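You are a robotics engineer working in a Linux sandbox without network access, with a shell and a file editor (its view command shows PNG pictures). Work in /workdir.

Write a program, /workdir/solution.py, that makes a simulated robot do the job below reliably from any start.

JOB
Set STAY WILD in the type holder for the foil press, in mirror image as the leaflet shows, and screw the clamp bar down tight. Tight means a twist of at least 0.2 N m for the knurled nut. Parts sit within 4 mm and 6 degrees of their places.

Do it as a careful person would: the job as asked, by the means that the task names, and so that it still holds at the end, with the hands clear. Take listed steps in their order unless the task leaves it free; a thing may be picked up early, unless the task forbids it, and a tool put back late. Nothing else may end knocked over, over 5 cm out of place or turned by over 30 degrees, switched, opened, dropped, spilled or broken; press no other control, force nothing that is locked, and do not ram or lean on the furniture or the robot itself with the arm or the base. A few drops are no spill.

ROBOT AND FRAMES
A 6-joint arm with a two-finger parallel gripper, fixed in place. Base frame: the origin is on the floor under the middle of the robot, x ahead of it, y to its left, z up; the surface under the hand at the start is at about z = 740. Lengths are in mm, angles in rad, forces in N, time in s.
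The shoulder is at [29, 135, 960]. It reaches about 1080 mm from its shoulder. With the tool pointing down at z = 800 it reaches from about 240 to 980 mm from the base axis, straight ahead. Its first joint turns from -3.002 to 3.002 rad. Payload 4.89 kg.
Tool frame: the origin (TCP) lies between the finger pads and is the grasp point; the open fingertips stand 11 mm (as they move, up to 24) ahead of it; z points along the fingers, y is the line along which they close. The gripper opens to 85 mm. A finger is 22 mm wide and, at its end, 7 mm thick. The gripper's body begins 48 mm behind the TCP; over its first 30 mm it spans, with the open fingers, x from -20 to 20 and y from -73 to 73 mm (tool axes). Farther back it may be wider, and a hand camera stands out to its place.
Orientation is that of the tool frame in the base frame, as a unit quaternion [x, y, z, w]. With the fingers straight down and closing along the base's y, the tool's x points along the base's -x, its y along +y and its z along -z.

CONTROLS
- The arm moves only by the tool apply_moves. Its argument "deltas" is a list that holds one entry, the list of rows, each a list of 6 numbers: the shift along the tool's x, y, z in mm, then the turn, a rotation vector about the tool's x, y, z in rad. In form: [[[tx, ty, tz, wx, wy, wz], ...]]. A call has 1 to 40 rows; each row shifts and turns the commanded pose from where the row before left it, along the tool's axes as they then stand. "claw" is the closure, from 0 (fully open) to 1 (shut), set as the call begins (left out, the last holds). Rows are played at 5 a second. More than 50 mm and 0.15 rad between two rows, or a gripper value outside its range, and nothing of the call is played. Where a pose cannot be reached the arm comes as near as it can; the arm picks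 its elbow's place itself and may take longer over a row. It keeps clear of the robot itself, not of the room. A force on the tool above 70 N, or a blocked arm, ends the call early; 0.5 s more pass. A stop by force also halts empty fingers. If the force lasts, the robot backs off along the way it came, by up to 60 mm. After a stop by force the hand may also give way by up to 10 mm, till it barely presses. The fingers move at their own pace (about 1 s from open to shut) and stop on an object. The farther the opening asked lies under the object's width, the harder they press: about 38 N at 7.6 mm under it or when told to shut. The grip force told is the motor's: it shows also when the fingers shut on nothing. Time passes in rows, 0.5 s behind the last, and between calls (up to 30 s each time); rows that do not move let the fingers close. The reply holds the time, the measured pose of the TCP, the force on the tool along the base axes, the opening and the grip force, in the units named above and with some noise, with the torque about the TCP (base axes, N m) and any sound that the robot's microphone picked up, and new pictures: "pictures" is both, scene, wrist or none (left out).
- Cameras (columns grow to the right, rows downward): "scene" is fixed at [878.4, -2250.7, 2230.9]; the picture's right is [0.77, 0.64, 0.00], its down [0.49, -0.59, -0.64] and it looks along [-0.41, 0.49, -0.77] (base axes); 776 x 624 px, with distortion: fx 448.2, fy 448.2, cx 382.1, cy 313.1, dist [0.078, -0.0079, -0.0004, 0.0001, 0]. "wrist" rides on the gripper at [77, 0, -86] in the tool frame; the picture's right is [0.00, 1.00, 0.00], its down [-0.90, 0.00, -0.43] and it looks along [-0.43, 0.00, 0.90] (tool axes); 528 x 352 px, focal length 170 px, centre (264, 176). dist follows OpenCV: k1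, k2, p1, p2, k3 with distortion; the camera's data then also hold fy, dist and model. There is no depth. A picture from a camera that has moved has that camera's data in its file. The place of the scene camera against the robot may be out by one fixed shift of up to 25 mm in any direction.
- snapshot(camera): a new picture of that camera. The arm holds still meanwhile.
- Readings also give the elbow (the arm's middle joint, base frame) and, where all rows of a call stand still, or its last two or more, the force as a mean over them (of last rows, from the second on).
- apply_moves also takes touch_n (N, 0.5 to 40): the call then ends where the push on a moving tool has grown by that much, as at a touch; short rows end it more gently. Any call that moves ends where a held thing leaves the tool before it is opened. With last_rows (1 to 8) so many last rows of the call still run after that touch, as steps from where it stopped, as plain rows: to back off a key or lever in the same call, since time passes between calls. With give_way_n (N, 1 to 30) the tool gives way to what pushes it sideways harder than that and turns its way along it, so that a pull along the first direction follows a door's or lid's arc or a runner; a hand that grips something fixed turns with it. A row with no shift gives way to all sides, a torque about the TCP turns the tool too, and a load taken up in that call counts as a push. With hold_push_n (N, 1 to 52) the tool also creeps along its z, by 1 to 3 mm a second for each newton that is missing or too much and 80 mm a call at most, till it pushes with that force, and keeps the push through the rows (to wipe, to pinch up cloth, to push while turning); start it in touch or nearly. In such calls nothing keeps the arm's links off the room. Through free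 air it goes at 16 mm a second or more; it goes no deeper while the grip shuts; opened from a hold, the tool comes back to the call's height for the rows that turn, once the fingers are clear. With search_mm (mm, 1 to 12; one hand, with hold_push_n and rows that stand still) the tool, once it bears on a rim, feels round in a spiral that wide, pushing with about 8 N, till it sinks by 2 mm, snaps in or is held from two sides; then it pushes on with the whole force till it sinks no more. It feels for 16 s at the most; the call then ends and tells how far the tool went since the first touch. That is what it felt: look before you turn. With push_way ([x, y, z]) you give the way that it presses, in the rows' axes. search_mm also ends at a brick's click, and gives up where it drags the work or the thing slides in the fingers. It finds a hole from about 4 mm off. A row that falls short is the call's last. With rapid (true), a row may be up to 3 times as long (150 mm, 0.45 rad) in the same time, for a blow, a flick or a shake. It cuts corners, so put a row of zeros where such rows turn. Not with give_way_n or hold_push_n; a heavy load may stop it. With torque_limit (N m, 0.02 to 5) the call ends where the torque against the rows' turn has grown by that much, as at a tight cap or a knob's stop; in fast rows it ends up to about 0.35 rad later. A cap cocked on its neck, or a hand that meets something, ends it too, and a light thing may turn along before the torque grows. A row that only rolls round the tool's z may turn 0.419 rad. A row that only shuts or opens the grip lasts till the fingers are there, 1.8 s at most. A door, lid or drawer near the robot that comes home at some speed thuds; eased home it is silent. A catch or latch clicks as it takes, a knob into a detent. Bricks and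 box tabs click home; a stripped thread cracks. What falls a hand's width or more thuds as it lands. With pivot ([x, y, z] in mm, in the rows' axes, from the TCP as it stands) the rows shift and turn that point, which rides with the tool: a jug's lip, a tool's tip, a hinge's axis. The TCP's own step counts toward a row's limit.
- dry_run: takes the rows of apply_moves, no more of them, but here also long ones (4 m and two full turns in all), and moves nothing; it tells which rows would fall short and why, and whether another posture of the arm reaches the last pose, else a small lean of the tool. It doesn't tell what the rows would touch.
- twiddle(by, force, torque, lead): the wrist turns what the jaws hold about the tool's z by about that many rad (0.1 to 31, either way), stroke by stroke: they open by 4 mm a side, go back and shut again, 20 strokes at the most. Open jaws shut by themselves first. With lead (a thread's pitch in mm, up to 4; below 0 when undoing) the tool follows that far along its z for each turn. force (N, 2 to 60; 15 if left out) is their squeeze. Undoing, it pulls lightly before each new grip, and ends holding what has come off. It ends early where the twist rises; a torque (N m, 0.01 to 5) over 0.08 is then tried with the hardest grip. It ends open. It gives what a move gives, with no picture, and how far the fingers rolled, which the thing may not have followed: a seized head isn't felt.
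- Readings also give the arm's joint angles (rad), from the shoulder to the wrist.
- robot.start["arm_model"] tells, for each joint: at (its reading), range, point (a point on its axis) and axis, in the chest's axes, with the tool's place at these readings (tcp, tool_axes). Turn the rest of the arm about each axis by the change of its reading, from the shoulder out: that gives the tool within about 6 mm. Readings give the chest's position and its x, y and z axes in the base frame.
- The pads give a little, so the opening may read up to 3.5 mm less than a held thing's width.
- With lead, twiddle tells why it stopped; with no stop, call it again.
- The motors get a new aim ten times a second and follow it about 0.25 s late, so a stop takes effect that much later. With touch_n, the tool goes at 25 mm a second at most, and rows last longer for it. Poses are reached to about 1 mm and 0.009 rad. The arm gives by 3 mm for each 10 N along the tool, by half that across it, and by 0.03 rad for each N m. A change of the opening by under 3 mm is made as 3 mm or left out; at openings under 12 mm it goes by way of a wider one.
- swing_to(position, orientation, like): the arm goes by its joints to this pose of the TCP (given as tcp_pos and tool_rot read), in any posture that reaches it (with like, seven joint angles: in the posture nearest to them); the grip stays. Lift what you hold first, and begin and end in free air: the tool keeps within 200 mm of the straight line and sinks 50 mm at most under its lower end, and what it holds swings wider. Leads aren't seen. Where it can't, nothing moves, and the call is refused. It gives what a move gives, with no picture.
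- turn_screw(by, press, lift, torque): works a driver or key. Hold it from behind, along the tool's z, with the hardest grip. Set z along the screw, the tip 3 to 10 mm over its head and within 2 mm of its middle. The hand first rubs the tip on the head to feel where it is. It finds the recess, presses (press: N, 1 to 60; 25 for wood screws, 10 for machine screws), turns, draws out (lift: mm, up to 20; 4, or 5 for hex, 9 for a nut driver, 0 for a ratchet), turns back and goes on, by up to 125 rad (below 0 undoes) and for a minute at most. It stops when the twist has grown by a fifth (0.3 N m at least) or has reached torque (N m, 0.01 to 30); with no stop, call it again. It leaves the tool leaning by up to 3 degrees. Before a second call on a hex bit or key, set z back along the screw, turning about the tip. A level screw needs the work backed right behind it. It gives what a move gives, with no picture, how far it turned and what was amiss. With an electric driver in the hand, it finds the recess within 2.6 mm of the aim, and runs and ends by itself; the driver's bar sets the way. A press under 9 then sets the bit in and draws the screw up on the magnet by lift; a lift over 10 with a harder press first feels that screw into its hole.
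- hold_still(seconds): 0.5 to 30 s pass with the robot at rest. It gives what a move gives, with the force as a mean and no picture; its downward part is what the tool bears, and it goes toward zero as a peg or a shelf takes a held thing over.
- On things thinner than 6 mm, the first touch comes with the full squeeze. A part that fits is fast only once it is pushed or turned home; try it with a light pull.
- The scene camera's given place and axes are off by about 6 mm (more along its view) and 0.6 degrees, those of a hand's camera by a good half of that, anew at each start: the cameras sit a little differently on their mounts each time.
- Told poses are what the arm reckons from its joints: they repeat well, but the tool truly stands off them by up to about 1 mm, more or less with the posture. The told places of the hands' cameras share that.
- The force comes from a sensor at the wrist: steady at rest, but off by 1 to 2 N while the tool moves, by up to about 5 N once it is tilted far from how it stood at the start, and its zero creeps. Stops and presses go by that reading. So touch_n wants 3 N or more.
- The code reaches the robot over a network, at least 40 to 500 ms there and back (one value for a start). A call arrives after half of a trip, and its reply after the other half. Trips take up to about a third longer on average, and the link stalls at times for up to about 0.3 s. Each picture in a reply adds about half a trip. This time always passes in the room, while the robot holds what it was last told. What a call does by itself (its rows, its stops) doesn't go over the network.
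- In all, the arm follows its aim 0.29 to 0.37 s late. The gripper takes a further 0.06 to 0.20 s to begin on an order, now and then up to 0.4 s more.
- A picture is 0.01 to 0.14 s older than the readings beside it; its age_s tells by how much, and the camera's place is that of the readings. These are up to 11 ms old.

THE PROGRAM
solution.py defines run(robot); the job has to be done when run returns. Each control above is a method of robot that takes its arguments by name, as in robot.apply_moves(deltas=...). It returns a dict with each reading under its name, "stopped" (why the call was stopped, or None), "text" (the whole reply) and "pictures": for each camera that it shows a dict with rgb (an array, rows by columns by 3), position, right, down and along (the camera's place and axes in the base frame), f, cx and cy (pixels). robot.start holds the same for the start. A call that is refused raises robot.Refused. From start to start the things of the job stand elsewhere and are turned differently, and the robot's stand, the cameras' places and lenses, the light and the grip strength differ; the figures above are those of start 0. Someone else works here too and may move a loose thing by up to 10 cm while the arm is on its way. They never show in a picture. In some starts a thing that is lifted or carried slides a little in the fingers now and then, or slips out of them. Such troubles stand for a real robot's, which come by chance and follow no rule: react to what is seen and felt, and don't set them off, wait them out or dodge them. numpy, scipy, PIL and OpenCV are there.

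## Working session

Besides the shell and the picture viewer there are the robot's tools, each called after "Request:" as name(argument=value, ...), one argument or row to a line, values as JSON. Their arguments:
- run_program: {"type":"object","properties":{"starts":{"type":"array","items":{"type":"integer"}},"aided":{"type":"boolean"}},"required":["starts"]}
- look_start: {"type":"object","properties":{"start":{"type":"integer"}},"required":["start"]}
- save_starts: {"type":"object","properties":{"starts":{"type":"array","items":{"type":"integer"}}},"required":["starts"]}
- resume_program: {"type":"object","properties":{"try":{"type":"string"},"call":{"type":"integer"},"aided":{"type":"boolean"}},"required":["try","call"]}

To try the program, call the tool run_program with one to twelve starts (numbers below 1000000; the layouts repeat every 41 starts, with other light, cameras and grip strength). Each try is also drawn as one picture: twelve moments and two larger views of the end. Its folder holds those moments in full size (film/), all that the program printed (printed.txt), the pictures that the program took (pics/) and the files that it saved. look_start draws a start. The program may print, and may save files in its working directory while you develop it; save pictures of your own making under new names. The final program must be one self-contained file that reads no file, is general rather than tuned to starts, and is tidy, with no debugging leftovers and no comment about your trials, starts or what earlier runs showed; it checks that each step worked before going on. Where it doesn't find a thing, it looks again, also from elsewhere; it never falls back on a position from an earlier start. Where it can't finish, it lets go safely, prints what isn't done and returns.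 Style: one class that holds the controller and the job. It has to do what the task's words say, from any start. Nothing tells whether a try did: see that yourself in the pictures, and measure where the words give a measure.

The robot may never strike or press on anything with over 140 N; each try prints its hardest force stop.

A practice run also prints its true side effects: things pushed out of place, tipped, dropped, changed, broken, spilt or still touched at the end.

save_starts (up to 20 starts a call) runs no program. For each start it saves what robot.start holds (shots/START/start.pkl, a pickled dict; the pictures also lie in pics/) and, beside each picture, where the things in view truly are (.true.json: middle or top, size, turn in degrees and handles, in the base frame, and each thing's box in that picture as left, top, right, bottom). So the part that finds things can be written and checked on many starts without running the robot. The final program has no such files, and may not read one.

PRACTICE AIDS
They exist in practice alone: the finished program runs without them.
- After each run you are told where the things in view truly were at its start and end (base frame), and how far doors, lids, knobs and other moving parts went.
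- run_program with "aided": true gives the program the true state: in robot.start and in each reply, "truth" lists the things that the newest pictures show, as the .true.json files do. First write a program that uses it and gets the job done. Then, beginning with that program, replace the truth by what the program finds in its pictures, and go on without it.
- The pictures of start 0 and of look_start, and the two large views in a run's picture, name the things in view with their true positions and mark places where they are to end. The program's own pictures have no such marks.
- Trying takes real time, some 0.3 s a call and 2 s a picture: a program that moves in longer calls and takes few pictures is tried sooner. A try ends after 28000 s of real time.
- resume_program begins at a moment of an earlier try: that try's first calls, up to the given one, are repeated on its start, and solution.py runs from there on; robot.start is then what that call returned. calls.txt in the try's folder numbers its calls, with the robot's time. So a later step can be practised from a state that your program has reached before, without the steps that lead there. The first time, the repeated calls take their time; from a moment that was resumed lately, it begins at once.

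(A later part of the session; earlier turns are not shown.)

Request:
run_program(
  starts=[41010,41016,41019,41023,41026,41029,41030,41032,41035,41036,41037,41039],
)

```text
start 41010: the program ran to its end; ended at 1005 s after 232 calls; force stops 0; side effects: none; picture: runs/028_start41010/film.png
truly, at the start (base frame, mm): type holder middle [490.0, 622.0, 761.0], turned 29.0 degrees; letter s type block middle [351.0, 873.0, 760.0], turned -18.0 degrees; letter t type block middle [745.0, 259.0, 760.0], turned 167.0 degrees; letter a type block middle [636.0, 369.0, 760.0], turned 33.0 degrees; letter y type block middle [254.0, 880.0, 760.0], turned 83.0 degrees; star type block middle [298.0, 631.0, 752.0], turned 99.0 degrees; letter w type block middle [184.0, 757.0, 756.0], turned -23.0 degrees; letter i type block middle [699.0, 337.0, 760.0], turned -125.0 degrees; letter l type block middle [471.0, 808.0, 752.0], turned -96.0 degrees; letter d type block middle [375.0, 746.0, 760.0], turned -24.0 degrees; clamp bar middle [785.0, 416.0, 760.0], turned -48.0 degrees; knurled nut middle [692.0, 432.0, 758.0], turned -135.0 degrees; knurled nut middle [799.0, 319.0, 758.0], turned 56.0 degrees
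truly, at the end (base frame, mm): type holder middle [490.0, 622.0, 761.0], turned 29.0 degrees; letter s type block middle [568.0, 660.0, 765.0], turned 29.0 degrees; letter t type block middle [551.0, 651.0, 765.0], turned 29.0 degrees; letter a type block middle [532.0, 641.0, 765.0], turned 29.0 degrees; letter y type block middle [513.0, 629.0, 765.0], turned 29.0 degrees; star type block middle [492.0, 619.0, 765.0], turned 29.0 degrees; letter w type block middle [468.0, 605.0, 765.0], turned 29.0 degrees; letter i type block middle [449.0, 594.0, 765.0], turned 29.0 degrees; letter l type block middle [436.0, 587.0, 765.0], turned 29.0 degrees; letter d type block middle [418.0, 577.0, 765.0], turned 29.0 degrees; clamp bar middle [481.0, 640.0, 766.0], turned 29.0 degrees; knurled nut middle [382.0, 585.0, 780.0], turned -97.0 degrees; knurled nut middle [579.0, 694.0, 780.0], turned 90.0 degrees; type board middle [306.0, 800.0, 744.0], turned -45.0 degrees; foil type leaflet middle [692.0, 781.0, 873.0], turned -46.0 degrees; clamp bar board middle [731.0, 369.0, 748.0], turned -48.0 degrees
The line is set and the clamp bar is screwed down.

start 41016: the program ran to its end; ended at 1079 s after 284 calls; force stops 0; side effects: none; picture: runs/028_start41016/film.png
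truly, at the start (base frame, mm): type holder middle [468.0, 517.0, 761.0], turned 98.0 degrees; letter s type block middle [398.0, 713.0, 758.0], turned 85.0 degrees; letter t type block middle [658.0, 219.0, 760.0], turned -144.0 degrees; letter a type block middle [570.0, 341.0, 760.0], turned -58.0 degrees; letter y type block middle [157.0, 711.0, 760.0], turned 5.0 degrees; star type block middle [318.0, 638.0, 760.0], turned -64.0 degrees; letter w type block middle [186.0, 803.0, 760.0], turned 54.0 degrees; letter i type block middle [611.0, 284.0, 760.0], turned -51.0 degrees; letter l type block middle [365.0, 782.0, 748.0], turned -67.0 degrees; letter d type block middle [220.0, 584.0, 756.0], turned 138.0 degrees; clamp bar middle [728.0, 344.0, 760.0], turned -54.0 degrees; knurled nut middle [698.0, 181.0, 758.0], turned 20.0 degrees; knurled nut middle [744.0, 250.0, 758.0], turned -35.0 degrees; clamp bar board middle [670.0, 302.0, 748.0], turned -54.0 degrees
truly, at the end (base frame, mm): type holder middle [467.0, 516.0, 761.0], turned 98.0 degrees; letter s type block middle [458.0, 603.0, 765.0], turned 98.0 degrees; letter t type block middle [461.0, 583.0, 765.0], turned 98.0 degrees; letter a type block middle [464.0, 562.0, 765.0], turned 98.0 degrees; letter y type block middle [467.0, 540.0, 765.0], turned 98.0 degrees; star type block middle [471.0, 517.0, 765.0], turned 98.0 degrees; letter w type block middle [475.0, 489.0, 765.0], turned 98.0 degrees; letter i type block middle [478.0, 468.0, 765.0], turned 98.0 degrees; letter l type block middle [481.0, 453.0, 765.0], turned 98.0 degrees; letter d type block middle [483.0, 433.0, 765.0], turned 99.0 degrees; clamp bar middle [447.0, 513.0, 766.0], turned 98.0 degrees; knurled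 nut middle [464.0, 402.0, 780.0], turned 56.0 degrees; knurled nut middle [431.0, 625.0, 780.0], turned 11.0 degrees; foil type leaflet middle [655.0, 669.0, 873.0], turned -45.0 degrees; clamp bar board middle [670.0, 302.0, 748.0], turned -54.0 degrees; type board middle [243.0, 729.0, 744.0], turned -49.0 degrees
The line is set and the clamp bar is screwed down.

start 41019: the program ran to its end; ended at 974 s after 231 calls; force stops 0; side effects: none; picture: runs/028_start41019/film.png
truly, at the start (base frame, mm): type holder middle [547.0, 487.0, 761.0], turned -34.0 degrees; letter s type block middle [431.0, 817.0, 752.0], turned -83.0 degrees; letter t type block middle [814.0, 194.0, 760.0], turned -113.0 degrees; letter a type block middle [679.0, 279.0, 760.0], turned -5.0 degrees; letter y type block middle [210.0, 750.0, 760.0], turned -106.0 degrees; star type block middle [305.0, 707.0, 760.0], turned -41.0 degrees; letter w type block middle [411.0, 657.0, 760.0], turned -137.0 degrees; letter l type block middle [519.0, 700.0, 752.0], turned 145.0 degrees; letter d type block middle [365.0, 577.0, 760.0], turned -68.0 degrees; clamp bar middle [807.0, 329.0, 760.0], turned -36.0 degrees; knurled nut middle [723.0, 308.0, 758.0], turned -36.0 degrees; knurled nut middle [854.0, 215.0, 758.0], turned -36.0 degrees; small yellow t-shirt middle [98.0, 887.0, 775.0], its own corners (two of the hem, then the upper outer ends) [[48.0, 827.0, 745.0], [92.0, 885.0, 745.0], [205.0, 852.0, 745.0], [6.0, 902.0, 745.0]], the middle of its top edge [175.0, 930.0, 749.0], 21% lying open; type board middle [332.0, 700.0, 744.0], turned -46.0 degrees
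truly, at the end (base frame, mm): type holder middle [547.0, 487.0, 761.0], turned -34.0 degrees; letter s type block middle [617.0, 436.0, 765.0], turned -34.0 degrees; letter t type block middle [601.0, 446.0, 765.0], turned -34.0 degrees; letter a type block middle [583.0, 458.0, 765.0], turned -34.0 degrees; letter y type block middle [564.0, 471.0, 765.0], turned -34.0 degrees; star type block middle [545.0, 484.0, 765.0], turned -34.0 degrees; letter w type block middle [522.0, 499.0, 765.0], turned -34.0 degrees; letter i type block middle [504.0, 511.0, 765.0], turned -34.0 degrees; letter l type block middle [492.0, 520.0, 765.0], turned -34.0 degrees; letter d type block middle [475.0, 531.0, 765.0], turned -34.0 degrees; clamp bar middle [557.0, 504.0, 766.0], turned -34.0 degrees; knurled nut middle [652.0, 441.0, 780.0], turned -15.0 degrees; knurled nut middle [465.0, 567.0, 780.0], turned 13.0 degrees; foil type leaflet middle [737.0, 666.0, 873.0], turned -45.0 degrees; type board middle [332.0, 700.0, 744.0], turned -46.0 degrees; clamp bar board middle [765.0, 271.0, 748.0], turned -36.0 degrees
The line is set and the clamp bar is screwed down.

start 41023: the program ran to its end; ended at 1148 s after 263 calls; force stops 0; side effects: none; picture: runs/028_start41023/film.png
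truly, at the start (base frame, mm): type holder middle [529.0, 519.0, 761.0], turned -47.0 degrees; letter s type block middle [343.0, 946.0, 752.0], turned 157.0 degrees; letter t type block middle [854.0, 303.0, 760.0], turned -150.0 degrees; letter a type block middle [662.0, 364.0, 760.0], turned -47.0 degrees; letter y type block middle [266.0, 653.0, 751.0], turned 23.0 degrees; star type block middle [437.0, 662.0, 757.0], turned -140.0 degrees; letter w type block middle [306.0, 828.0, 760.0], turned 77.0 degrees; letter i type block middle [713.0, 317.0, 760.0], turned -40.0 degrees; letter l type block middle [502.0, 728.0, 757.0], turned 69.0 degrees; letter d type block middle [392.0, 769.0, 760.0], turned 54.0 degrees; clamp bar middle [817.0, 398.0, 760.0], turned -43.0 degrees
truly, at the end (base frame, mm): type holder middle [529.0, 519.0, 761.0], turned -47.0 degrees; letter s type block middle [585.0, 453.0, 765.0], turned -47.0 degrees; letter t type block middle [572.0, 467.0, 765.0], turned -47.0 degrees; letter a type block middle [557.0, 483.0, 765.0], turned -47.0 degrees; letter y type block middle [542.0, 499.0, 765.0], turned -47.0 degrees; star type block middle [525.0, 516.0, 765.0], turned -47.0 degrees; letter w type block middle [507.0, 536.0, 765.0], turned -47.0 degrees; letter i type block middle [492.0, 552.0, 765.0], turned -47.0 degrees; letter l type block middle [482.0, 563.0, 765.0], turned -47.0 degrees; letter d type block middle [469.0, 577.0, 765.0], turned -47.0 degrees; clamp bar middle [544.0, 532.0, 766.0], turned 133.0 degrees; knurled nut middle [466.0, 615.0, 780.0], turned -6.0 degrees; knurled nut middle [621.0, 450.0, 780.0], turned 32.0 degrees; foil type leaflet middle [736.0, 726.0, 873.0], turned -37.0 degrees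; clamp bar board middle [768.0, 345.0, 748.0], turned -43.0 degrees; type board middle [341.0, 765.0, 744.0], turned -45.0 degrees
The line is set and the clamp bar is screwed down.

start 41026: the program ran to its end; ended at 1052 s after 251 calls; force stops 0; side effects: none; picture: runs/028_start41026/film.png
truly, at the start (base frame, mm): type holder middle [480.0, 461.0, 761.0], turned 68.0 degrees; letter s type block middle [288.0, 788.0, 760.0], turned 113.0 degrees; letter t type block middle [722.0, 173.0, 760.0], turned 128.0 degrees; letter a type block middle [574.0, 281.0, 760.0], turned -60.0 degrees; letter y type block middle [373.0, 611.0, 760.0], turned 36.0 degrees; star type block middle [112.0, 687.0, 755.0], turned -161.0 degrees; letter w type block middle [178.0, 788.0, 758.0], turned 5.0 degrees; letter i type block middle [621.0, 242.0, 760.0], turned -38.0 degrees; letter l type block middle [431.0, 683.0, 752.0], turned 30.0 degrees; letter d type block middle [219.0, 616.0, 760.0], turned -104.0 degrees; clamp bar middle [722.0, 327.0, 760.0], turned -41.0 degrees; knurled nut middle [637.0, 314.0, 758.0], turned -41.0 degrees; knurled nut middle [757.0, 208.0, 758.0], turned -41.0 degrees; type board middle [269.0, 685.0, 744.0], turned -49.0 degrees; small yellow t-shirt middle [27.0, 887.0, 775.0], its own corners (two of the hem, then the upper outer ends) [[-23.0, 827.0, 745.0], [21.0, 885.0, 745.0], [134.0, 852.0, 745.0], [-65.0, 902.0, 745.0]], the middle of its top edge [104.0, 930.0, 749.0], 21% lying open
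truly, at the end (base frame, mm): type holder middle [480.0, 461.0, 761.0], turned 68.0 degrees; letter s type block middle [516.0, 540.0, 765.0], turned 68.0 degrees; letter t type block middle [508.0, 522.0, 765.0], turned 68.0 degrees; letter a type block middle [501.0, 502.0, 765.0], turned 68.0 degrees; letter y type block middle [492.0, 481.0, 765.0], turned 68.0 degrees; star type block middle [484.0, 459.0, 765.0], turned 68.0 degrees; letter w type block middle [473.0, 434.0, 765.0], turned 68.0 degrees; letter i type block middle [466.0, 414.0, 765.0], turned 68.0 degrees; letter l type block middle [460.0, 400.0, 765.0], turned 68.0 degrees; letter d type block middle [452.0, 381.0, 765.0], turned 68.0 degrees; clamp bar middle [461.0, 468.0, 766.0], turned 68.0 degrees; knurled nut middle [504.0, 573.0, 780.0], turned 2.0 degrees; knurled nut middle [419.0, 364.0, 780.0], turned -17.0 degrees; foil type leaflet middle [634.0, 674.0, 873.0], turned -46.0 degrees; clamp bar board middle [674.0, 273.0, 748.0], turned -41.0 degrees; type board middle [269.0, 685.0, 744.0], turned -49.0 degrees
The line is set and the clamp bar is screwed down.

start 41029: the program ran to its end; ended at 991 s after 258 calls; force stops 0; side effects: none; picture: runs/028_start41029/film.png
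truly, at the start (base frame, mm): type holder middle [560.0, 588.0, 761.0], turned 83.0 degrees; letter s type block middle [360.0, 928.0, 760.0], turned 177.0 degrees; letter t type block middle [723.0, 397.0, 760.0], turned -31.0 degrees; letter a type block middle [669.0, 415.0, 760.0], turned -75.0 degrees; letter y type block middle [281.0, 836.0, 760.0], turned -125.0 degrees; star type block middle [245.0, 790.0, 760.0], turned 72.0 degrees; letter w type block middle [314.0, 894.0, 760.0], turned -146.0 degrees; letter i type block middle [795.0, 310.0, 760.0], turned -50.0 degrees; letter l type block middle [468.0, 801.0, 760.0], turned -79.0 degrees; letter d type block middle [347.0, 707.0, 760.0], turned -46.0 degrees; clamp bar middle [817.0, 473.0, 760.0], turned -48.0 degrees; knurled nut middle [714.0, 486.0, 758.0], turned 167.0 degrees
truly, at the end (base frame, mm): type holder middle [559.0, 588.0, 761.0], turned 82.0 degrees; letter s type block middle [575.0, 674.0, 765.0], turned 82.0 degrees; letter t type block middle [573.0, 654.0, 765.0], turned 82.0 degrees; letter a type block middle [570.0, 633.0, 765.0], turned 82.0 degrees; letter y type block middle [567.0, 611.0, 765.0], turned 83.0 degrees; star type block middle [563.0, 588.0, 765.0], turned 83.0 degrees; letter w type block middle [560.0, 560.0, 765.0], turned 83.0 degrees; letter i type block middle [558.0, 539.0, 765.0], turned 83.0 degrees; letter l type block middle [554.0, 524.0, 765.0], turned 82.0 degrees; letter d type block middle [552.0, 504.0, 765.0], turned 83.0 degrees; clamp bar middle [540.0, 591.0, 766.0], turned 83.0 degrees; knurled nut middle [525.0, 479.0, 780.0], turned -174.0 degrees; knurled nut middle [554.0, 703.0, 780.0], turned -88.0 degrees; clamp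 bar board middle [764.0, 424.0, 748.0], turned -48.0 degrees; foil type leaflet middle [801.0, 725.0, 873.0], turned -41.0 degrees
The line is set and the clamp bar is screwed down.

start 41030: the program ran to its end; ended at 1019 s after 256 calls; force stops 0; side effects: none; picture: runs/028_start41030/film.png
truly, at the start (base frame, mm): type holder middle [477.0, 598.0, 761.0], turned 15.0 degrees; letter s type block middle [342.0, 948.0, 752.0], turned 107.0 degrees; letter t type block middle [714.0, 281.0, 760.0], turned -150.0 degrees; letter a type block middle [639.0, 410.0, 760.0], turned -64.0 degrees; letter y type block middle [198.0, 752.0, 760.0], turned 37.0 degrees; star type block middle [236.0, 717.0, 760.0], turned 132.0 degrees; letter w type block middle [168.0, 835.0, 760.0], turned 90.0 degrees; letter i type block middle [674.0, 350.0, 760.0], turned -57.0 degrees; letter l type block middle [404.0, 802.0, 760.0], turned -118.0 degrees; letter d type block middle [367.0, 693.0, 760.0], turned 109.0 degrees; clamp bar middle [797.0, 398.0, 760.0], turned -60.0 degrees; knurled nut middle [697.0, 446.0, 758.0], turned 135.0 degrees; knurled nut middle [761.0, 281.0, 758.0], turned 151.0 degrees
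truly, at the end (base frame, mm): type holder middle [477.0, 597.0, 761.0], turned 15.0 degrees; letter s type block middle [562.0, 616.0, 765.0], turned 15.0 degrees; letter t type block middle [543.0, 611.0, 765.0], turned 15.0 degrees; letter a type block middle [522.0, 605.0, 765.0], turned 15.0 degrees; letter y type block middle [501.0, 599.0, 765.0], turned 15.0 degrees; star type block middle [478.0, 593.0, 765.0], turned 15.0 degrees; letter w type block middle [451.0, 587.0, 765.0], turned 15.0 degrees; letter i type block middle [430.0, 581.0, 765.0], turned 15.0 degrees; letter l type block middle [416.0, 577.0, 765.0], turned 15.0 degrees; letter d type block middle [397.0, 572.0, 765.0], turned 15.0 degrees; clamp bar middle [473.0, 617.0, 766.0], turned 15.0 degrees; knurled nut middle [363.0, 588.0, 780.0], turned 163.0 degrees; knurled nut middle [581.0, 646.0, 780.0], turned -177.0 degrees; type board middle [300.0, 789.0, 744.0], turned -42.0 degrees; foil type leaflet middle [607.0, 853.0, 873.0], turned -37.0 degrees; clamp bar board middle [734.0, 362.0, 748.0], turned -60.0 degrees
D: the part slipped out of the fingers
The line is set and the clamp bar is screwed down.

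start 41032: the program ran to its end; ended at 1214 s after 389 calls; force stops 0; side effects: none; picture: runs/028_start41032/film.png
truly, at the start (base frame, mm): type holder middle [550.0, 575.0, 761.0], turned -18.0 degrees; letter s type block middle [452.0, 861.0, 760.0], turned -172.0 degrees; letter t type block middle [860.0, 282.0, 760.0], turned 84.0 degrees; letter a type block middle [714.0, 372.0, 760.0], turned 108.0 degrees; letter y type block middle [378.0, 795.0, 760.0], turned -102.0 degrees; star type block middle [304.0, 737.0, 759.0], turned -16.0 degrees; letter w type block middle [473.0, 738.0, 760.0], turned 168.0 degrees; letter i type block middle [745.0, 349.0, 760.0], turned -42.0 degrees; letter l type block middle [370.0, 960.0, 758.0], turned 171.0 degrees; letter d type block middle [226.0, 833.0, 758.0], turned -90.0 degrees; clamp bar middle [851.0, 427.0, 760.0], turned -45.0 degrees; knurled nut middle [766.0, 419.0, 758.0], turned -45.0 degrees; knurled nut middle [723.0, 439.0, 758.0], turned 70.0 degrees
truly, at the end (base frame, mm): type holder middle [550.0, 575.0, 761.0], turned -18.0 degrees; letter s type block middle [631.0, 544.0, 765.0], turned -18.0 degrees; letter t type block middle [613.0, 550.0, 765.0], turned -18.0 degrees; letter a type block middle [593.0, 557.0, 765.0], turned -18.0 degrees; letter y type block middle [571.0, 564.0, 765.0], turned -18.0 degrees; star type block middle [549.0, 571.0, 765.0], turned -18.0 degrees; letter w type block middle [523.0, 580.0, 765.0], turned -18.0 degrees; letter i type block middle [502.0, 586.0, 765.0], turned -18.0 degrees; letter l type block middle [488.0, 591.0, 765.0], turned -18.0 degrees; letter d type block middle [470.0, 596.0, 765.0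], turned -18.0 degrees; clamp bar middle [556.0, 593.0, 766.0], turned -18.0 degrees; knurled nut middle [449.0, 629.0, 780.0], turned -16.0 degrees; knurled nut middle [664.0, 559.0, 780.0], turned 91.0 degrees; type board middle [383.0, 805.0, 744.0], turned -42.0 degrees; clamp bar board middle [800.0, 376.0, 748.0], turned -45.0 degrees; foil type leaflet middle [758.0, 779.0, 873.0], turned -44.0 degrees
Y: the part is not where it was
I: the block does not go into the holder
The line is set and the clamp bar is screwed down.

start 41035: the program ran to its end; ended at 902 s after 223 calls; force stops 0; side effects: none; picture: runs/028_start41035/film.png
truly, at the start (base frame, mm): type holder middle [508.0, 419.0, 761.0], turned 164.0 degrees; letter s type block middle [365.0, 660.0, 760.0], turned 175.0 degrees; letter t type block middle [712.0, 175.0, 760.0], turned 164.0 degrees; letter a type block middle [667.0, 207.0, 760.0], turned -70.0 degrees; letter y type block middle [186.0, 624.0, 760.0], turned 97.0 degrees; star type block middle [252.0, 573.0, 760.0], turned -38.0 degrees; letter w type block middle [413.0, 598.0, 760.0], turned -106.0 degrees; letter i type block middle [752.0, 122.0, 760.0], turned -1.0 degrees; letter l type block middle [477.0, 631.0, 752.0], turned -9.0 degrees; letter d type block middle [230.0, 739.0, 760.0], turned -117.0 degrees; clamp bar middle [785.0, 293.0, 760.0], turned -43.0 degrees; knurled nut middle [709.0, 297.0, 758.0], turned 20.0 degrees; knurled nut middle [775.0, 163.0, 758.0], turned 124.0 degrees; type board middle [300.0, 646.0, 744.0], turned -39.0 degrees
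truly, at the end (base frame, mm): type holder middle [508.0, 419.0, 761.0], turned 164.0 degrees; letter s type block middle [426.0, 447.0, 765.0], turned 164.0 degrees; letter t type block middle [445.0, 442.0, 765.0], turned 164.0 degrees; letter a type block middle [465.0, 435.0, 765.0], turned 164.0 degrees; letter y type block middle [487.0, 429.0, 765.0], turned 164.0 degrees; star type block middle [509.0, 422.0, 765.0], turned 164.0 degrees; letter w type block middle [536.0, 414.0, 765.0], turned 164.0 degrees; letter i type block middle [557.0, 409.0, 765.0], turned 164.0 degrees; letter l type block middle [571.0, 404.0, 765.0], turned 164.0 degrees; letter d type block middle [590.0, 399.0, 765.0], turned 164.0 degrees; clamp bar middle [503.0, 399.0, 766.0], turned -16.0 degrees; knurled nut middle [611.0, 368.0, 780.0], turned 22.0 degrees; knurled nut middle [394.0, 431.0, 780.0], turned 161.0 degrees; foil type leaflet middle [686.0, 636.0, 873.0], turned -40.0 degrees; clamp bar board middle [736.0, 241.0, 748.0], turned -43.0 degrees; type board middle [300.0, 646.0, 744.0], turned -39.0 degrees
The line is set and the clamp bar is screwed down.

start 41036: the program ran to its end; ended at 1048 s after 241 calls; force stops 0; side effects: none; picture: runs/028_start41036/film.png
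truly, at the start (base frame, mm): type holder middle [499.0, 443.0, 761.0], turned -94.0 degrees; letter s type block middle [330.0, 838.0, 756.0], turned 159.0 degrees; letter t type block middle [753.0, 135.0, 760.0], turned -62.0 degrees; letter a type block middle [627.0, 273.0, 760.0], turned -47.0 degrees; letter y type block middle [153.0, 655.0, 752.0], turned 82.0 degrees; star type block middle [272.0, 663.0, 760.0], turned 100.0 degrees; letter w type block middle [413.0, 570.0, 756.0], turned -47.0 degrees; letter i type block middle [658.0, 244.0, 760.0], turned -38.0 degrees; letter l type block middle [430.0, 638.0, 760.0], turned -79.0 degrees; letter d type block middle [230.0, 598.0, 756.0], turned 161.0 degrees; clamp bar middle [781.0, 308.0, 760.0], turned -43.0 degrees; knurled nut middle [705.0, 309.0, 758.0], turned 57.0 degrees; knurled nut middle [813.0, 188.0, 758.0], turned -43.0 degrees; type board middle [313.0, 675.0, 744.0], turned -50.0 degrees
truly, at the end (base frame, mm): type holder middle [499.0, 443.0, 761.0], turned -94.0 degrees; letter s type block middle [488.0, 357.0, 765.0], turned -94.0 degrees; letter t type block middle [490.0, 377.0, 765.0], turned -94.0 degrees; letter a type block middle [491.0, 398.0, 765.0], turned -94.0 degrees; letter y type block middle [493.0, 421.0, 765.0], turned -94.0 degrees; star type block middle [495.0, 444.0, 765.0], turned -94.0 degrees; letter w type block middle [497.0, 471.0, 765.0], turned -94.0 degrees; letter i type block middle [498.0, 493.0, 765.0], turned -94.0 degrees; letter l type block middle [499.0, 508.0, 765.0], turned -94.0 degrees; letter d type block middle [501.0, 528.0, 765.0], turned -94.0 degrees; clamp bar middle [519.0, 442.0, 766.0], turned 86.0 degrees;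 knurled nut middle [511.0, 329.0, 780.0], turned 63.0 degrees; knurled nut middle [527.0, 555.0, 780.0], turned -6.0 degrees; foil type leaflet middle [694.0, 621.0, 873.0], turned -44.0 degrees; type board middle [313.0, 675.0, 744.0], turned -50.0 degrees; clamp bar board middle [732.0, 255.0, 748.0], turned -43.0 degrees
S: the holder is not where it was
The line is set and the clamp bar is screwed down.

start 41037: the program ran to its end; ended at 981 s after 261 calls; force stops 0; side effects: none; picture: runs/028_start41037/film.png
truly, at the start (base frame, mm): type holder middle [388.0, 527.0, 761.0], turned 66.0 degrees; letter s type block middle [326.0, 817.0, 749.0], turned -81.0 degrees; letter t type block middle [657.0, 214.0, 760.0], turned -142.0 degrees; letter a type block middle [565.0, 333.0, 760.0], turned -56.0 degrees; letter y type block middle [243.0, 604.0, 760.0], turned 86.0 degrees; letter w type block middle [186.0, 759.0, 760.0], turned 6.0 degrees; letter i type block middle [608.0, 278.0, 760.0], turned -49.0 degrees; letter l type block middle [281.0, 752.0, 760.0], turned 117.0 degrees; letter d type block middle [219.0, 649.0, 760.0], turned 141.0 degrees; clamp bar middle [723.0, 341.0, 760.0], turned -52.0 degrees; knurled nut middle [602.0, 370.0, 758.0], turned 150.0 degrees; knurled nut middle [704.0, 187.0, 758.0], turned -19.0 degrees; clamp bar board middle [666.0, 297.0, 748.0], turned -52.0 degrees
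truly, at the end (base frame, mm): type holder middle [388.0, 527.0, 761.0], turned 66.0 degrees; letter s type block middle [427.0, 605.0, 765.0], turned 66.0 degrees; letter t type block middle [419.0, 587.0, 765.0], turned 66.0 degrees; letter a type block middle [410.0, 567.0, 765.0], turned 66.0 degrees; letter y type block middle [401.0, 547.0, 765.0], turned 66.0 degrees; star type block middle [392.0, 525.0, 765.0], turned 66.0 degrees; letter w type block middle [380.0, 500.0, 765.0], turned 66.0 degrees; letter i type block middle [371.0, 480.0, 765.0], turned 66.0 degrees; letter l type block middle [365.0, 467.0, 765.0], turned 66.0 degrees; letter d type block middle [357.0, 448.0, 765.0], turned 66.0 degrees; clamp bar middle [370.0, 536.0, 766.0], turned 66.0 degrees; knurled nut middle [416.0, 638.0, 780.0], turned -166.0 degrees; knurled nut middle [323.0, 432.0, 780.0], turned 20.0 degrees; foil type leaflet middle [637.0, 676.0, 873.0], turned -50.0 degrees; type board middle [228.0, 736.0, 744.0], turned -39.0 degrees
The line is set and the clamp bar is screwed down.

start 41039: the program ran to its end; ended at 1167 s after 312 calls; force stops 0; side effects: none; picture: runs/028_start41039/film.png
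truly, at the start (base frame, mm): type holder middle [560.0, 690.0, 761.0], turned -39.0 degrees; letter s type block middle [425.0, 852.0, 760.0], turned -32.0 degrees; letter t type block middle [702.0, 383.0, 760.0], turned -14.0 degrees; letter a type block middle [636.0, 453.0, 760.0], turned -168.0 degrees; letter y type block middle [144.0, 890.0, 760.0], turned -50.0 degrees; star type block middle [328.0, 868.0, 760.0], turned 4.0 degrees; letter w type block middle [333.0, 748.0, 760.0], turned -179.0 degrees; letter i type block middle [663.0, 409.0, 760.0], turned -37.0 degrees; letter l type block middle [424.0, 950.0, 752.0], turned 109.0 degrees; letter d type block middle [411.0, 785.0, 757.0], turned 38.0 degrees; clamp bar middle [762.0, 496.0, 760.0], turned -40.0 degrees; knurled nut middle [780.0, 337.0, 758.0], turned 37.0 degrees; knurled nut middle [800.0, 378.0, 758.0], turned -40.0 degrees
truly, at the end (base frame, mm): type holder middle [560.0, 690.0, 761.0], turned -39.0 degrees; letter s type block middle [625.0, 632.0, 765.0], turned -39.0 degrees; letter t type block middle [610.0, 645.0, 765.0], turned -39.0 degrees; letter a type block middle [593.0, 658.0, 765.0], turned -39.0 degrees; letter y type block middle [575.0, 672.0, 765.0], turned -39.0 degrees; star type block middle [557.0, 688.0, 765.0], turned -39.0 degrees; letter w type block middle [536.0, 705.0, 765.0], turned -39.0 degrees; letter i type block middle [519.0, 718.0, 765.0], turned -39.0 degrees; letter l type block middle [507.0, 727.0, 765.0], turned -39.0 degrees; letter d type block middle [491.0, 741.0, 765.0], turned -39.0 degrees; clamp bar middle [572.0, 706.0, 766.0], turned -39.0 degrees; knurled nut middle [484.0, 776.0, 780.0], turned 84.0 degrees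; knurled nut middle [660.0, 635.0, 780.0], turned -32.0 degrees; clamp bar board middle [716.0, 441.0, 748.0], turned -40.0 degrees; foil type leaflet middle [715.0, 821.0, 873.0], turned -34.0 degrees
I: the part slipped out of the fingers
bar: the bar does not sit in its place
The line is set and the clamp bar is screwed down.
```

```bash
cd /workdir; cmp solution.py runs/028_start41039/solution.py && cmp solution.py runs/027_start163/solution.py && echo "same file"; grep -nE "truth|open\(|pickle|note\(|imwrite" solution.py; python - <<'EOF'
import numpy as np, glob, cv2
# holder x y yaw; S T A Y * W I L D; bar; two nuts
E={163:"637 616 65 676 693 668 675 659 656 650 635 641 614 629 589 620 569 614 555 605 538 619 625 572 522 666 727",
204:"635 614 65 676 691 668 673 658 654 649 633 639 612 627 587 619 567 612 554 603 535 618 622 665 725 570 520",
41010:"490 622 29 568 660 551 651 532 641 513 629 492 619 468 605 449 594 436 587 418 577 481 640 382 585 579 694",
41016:"467 516 98 458 603 461 583 464 562 467 540 471 517 475 489 478 468 481 453 483 433 447 513 464 402 431 625",
41019:"547 487 -34 617 436 601 446 583 458 564 471 545 484 522 499 504 511 492 520 475 531 557 504 652 441 465 567",
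41023:"529 519 -47 585 453 572 467 557 483 542 499 525 516 507 536 492 552 482 563 469 577 544 532 466 615 621 450",
41026:"480 461 68 516 540 508 522 501 502 492 481 484 459 473 434 466 414 460 400 452 381 461 468 504 573 419 364",
41029:"559 588 82 575 674 573 654 570 633 567 611 563 588 560 560 558 539 554 524 552 504 540 591 525 479 554 703",
41030:"477 597 15 562 616 543 611 522 605 501 599 478 593 451 587 430 581 416 577 397 572 473 617 363 588 581 646",
41032:"550 575 -18 631 544 613 550 593 557 571 564 549 571 523 580 502 586 488 591 470 596 556 593 449 629 664 559",
41035:"508 419 164 426 447 445 442 465 435 487 429 509 422 536 414 557 409 571 404 590 399 503 399 611 368 394 431",
41036:"499 443 -94 488 357 490 377 491 398 493 421 495 444 497 471 498 493 499 508 501 528 519 442 511 329 527 555",
41037:"388 527 66 427 605 419 587 410 567 401 547 392 525 380 500 371 480 365 467 357 448 370 536 416 638 323 432",
41039:"560 690 -39 625 632 610 645 593 658 575 672 557 688 536 705 519 718 507 727 491 741 572 706 484 776 660 635"}
W=np.array([19,20,23,22,25,30,13,17,21]); xs=96.6-np.cumsum(W)+W/2
want=np.vstack([np.c_[xs,np.full(9,-3.8)],[0,20.2]])
for s,t in E.items():
    v=np.array(t.split(),float); a=np.radians(v[2]); R=np.array([[np.cos(a),-np.sin(a)],[np.sin(a),np.cos(a)]])
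    p=(v[3:].reshape(-1,2)-v[:2])@R; n=p[10:]; n[:,0]=abs(n[:,0])
    print(s,'worst block/bar %.1f'%np.linalg.norm(p[:10]-want,axis=1).max(),'worst nut %.1f'%np.linalg.norm(n-(112.5,20.2),axis=1).max())
ims=[cv2.imread(sorted(glob.glob(d+'/pics/*wrist.png'))[-1])[:230,90:440] for d in sorted(glob.glob('runs/028_start*'))]
cv2.imwrite('dev/m.png',np.vstack([np.hstack(ims[i:i+4]) for i in (0,4,8)]))
EOF
```

```text
same file
163 worst block/bar 1.6 worst nut 1.0
204 worst block/bar 2.3 worst nut 1.0
41010 worst block/bar 2.0 worst nut 0.4
41016 worst block/bar 1.6 worst nut 1.4
41019 worst block/bar 1.4 worst nut 0.5
41023 worst block/bar 1.3 worst nut 1.0
41026 worst block/bar 1.8 worst nut 0.6
41029 worst block/bar 2.0 worst nut 1.7
41030 worst block/bar 1.3 worst nut 0.7
41032 worst block/bar 1.2 worst nut 0.9
41035 worst block/bar 1.5 worst nut 0.7
41036 worst block/bar 2.0 worst nut 1.2
41037 worst block/bar 1.9 worst nut 0.9
41039 worst block/bar 2.8 worst nut 1.4
```

View /workdir/dev/m.png

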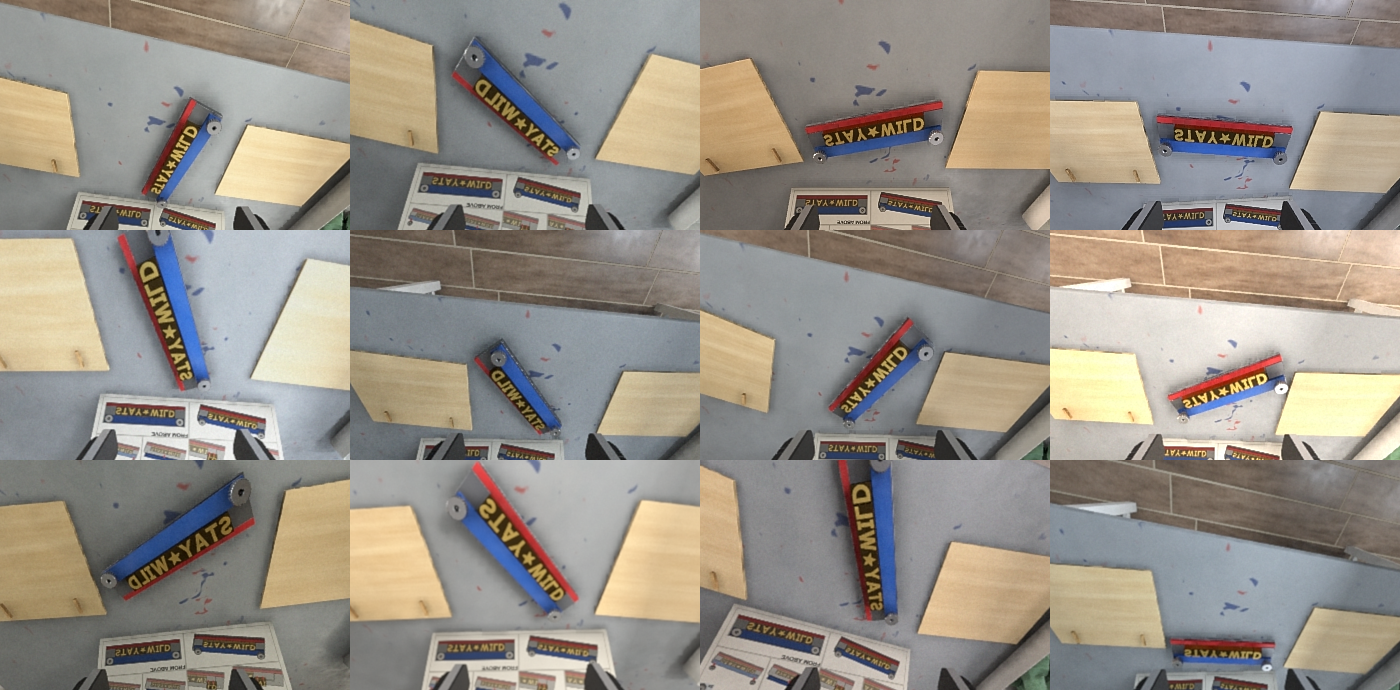

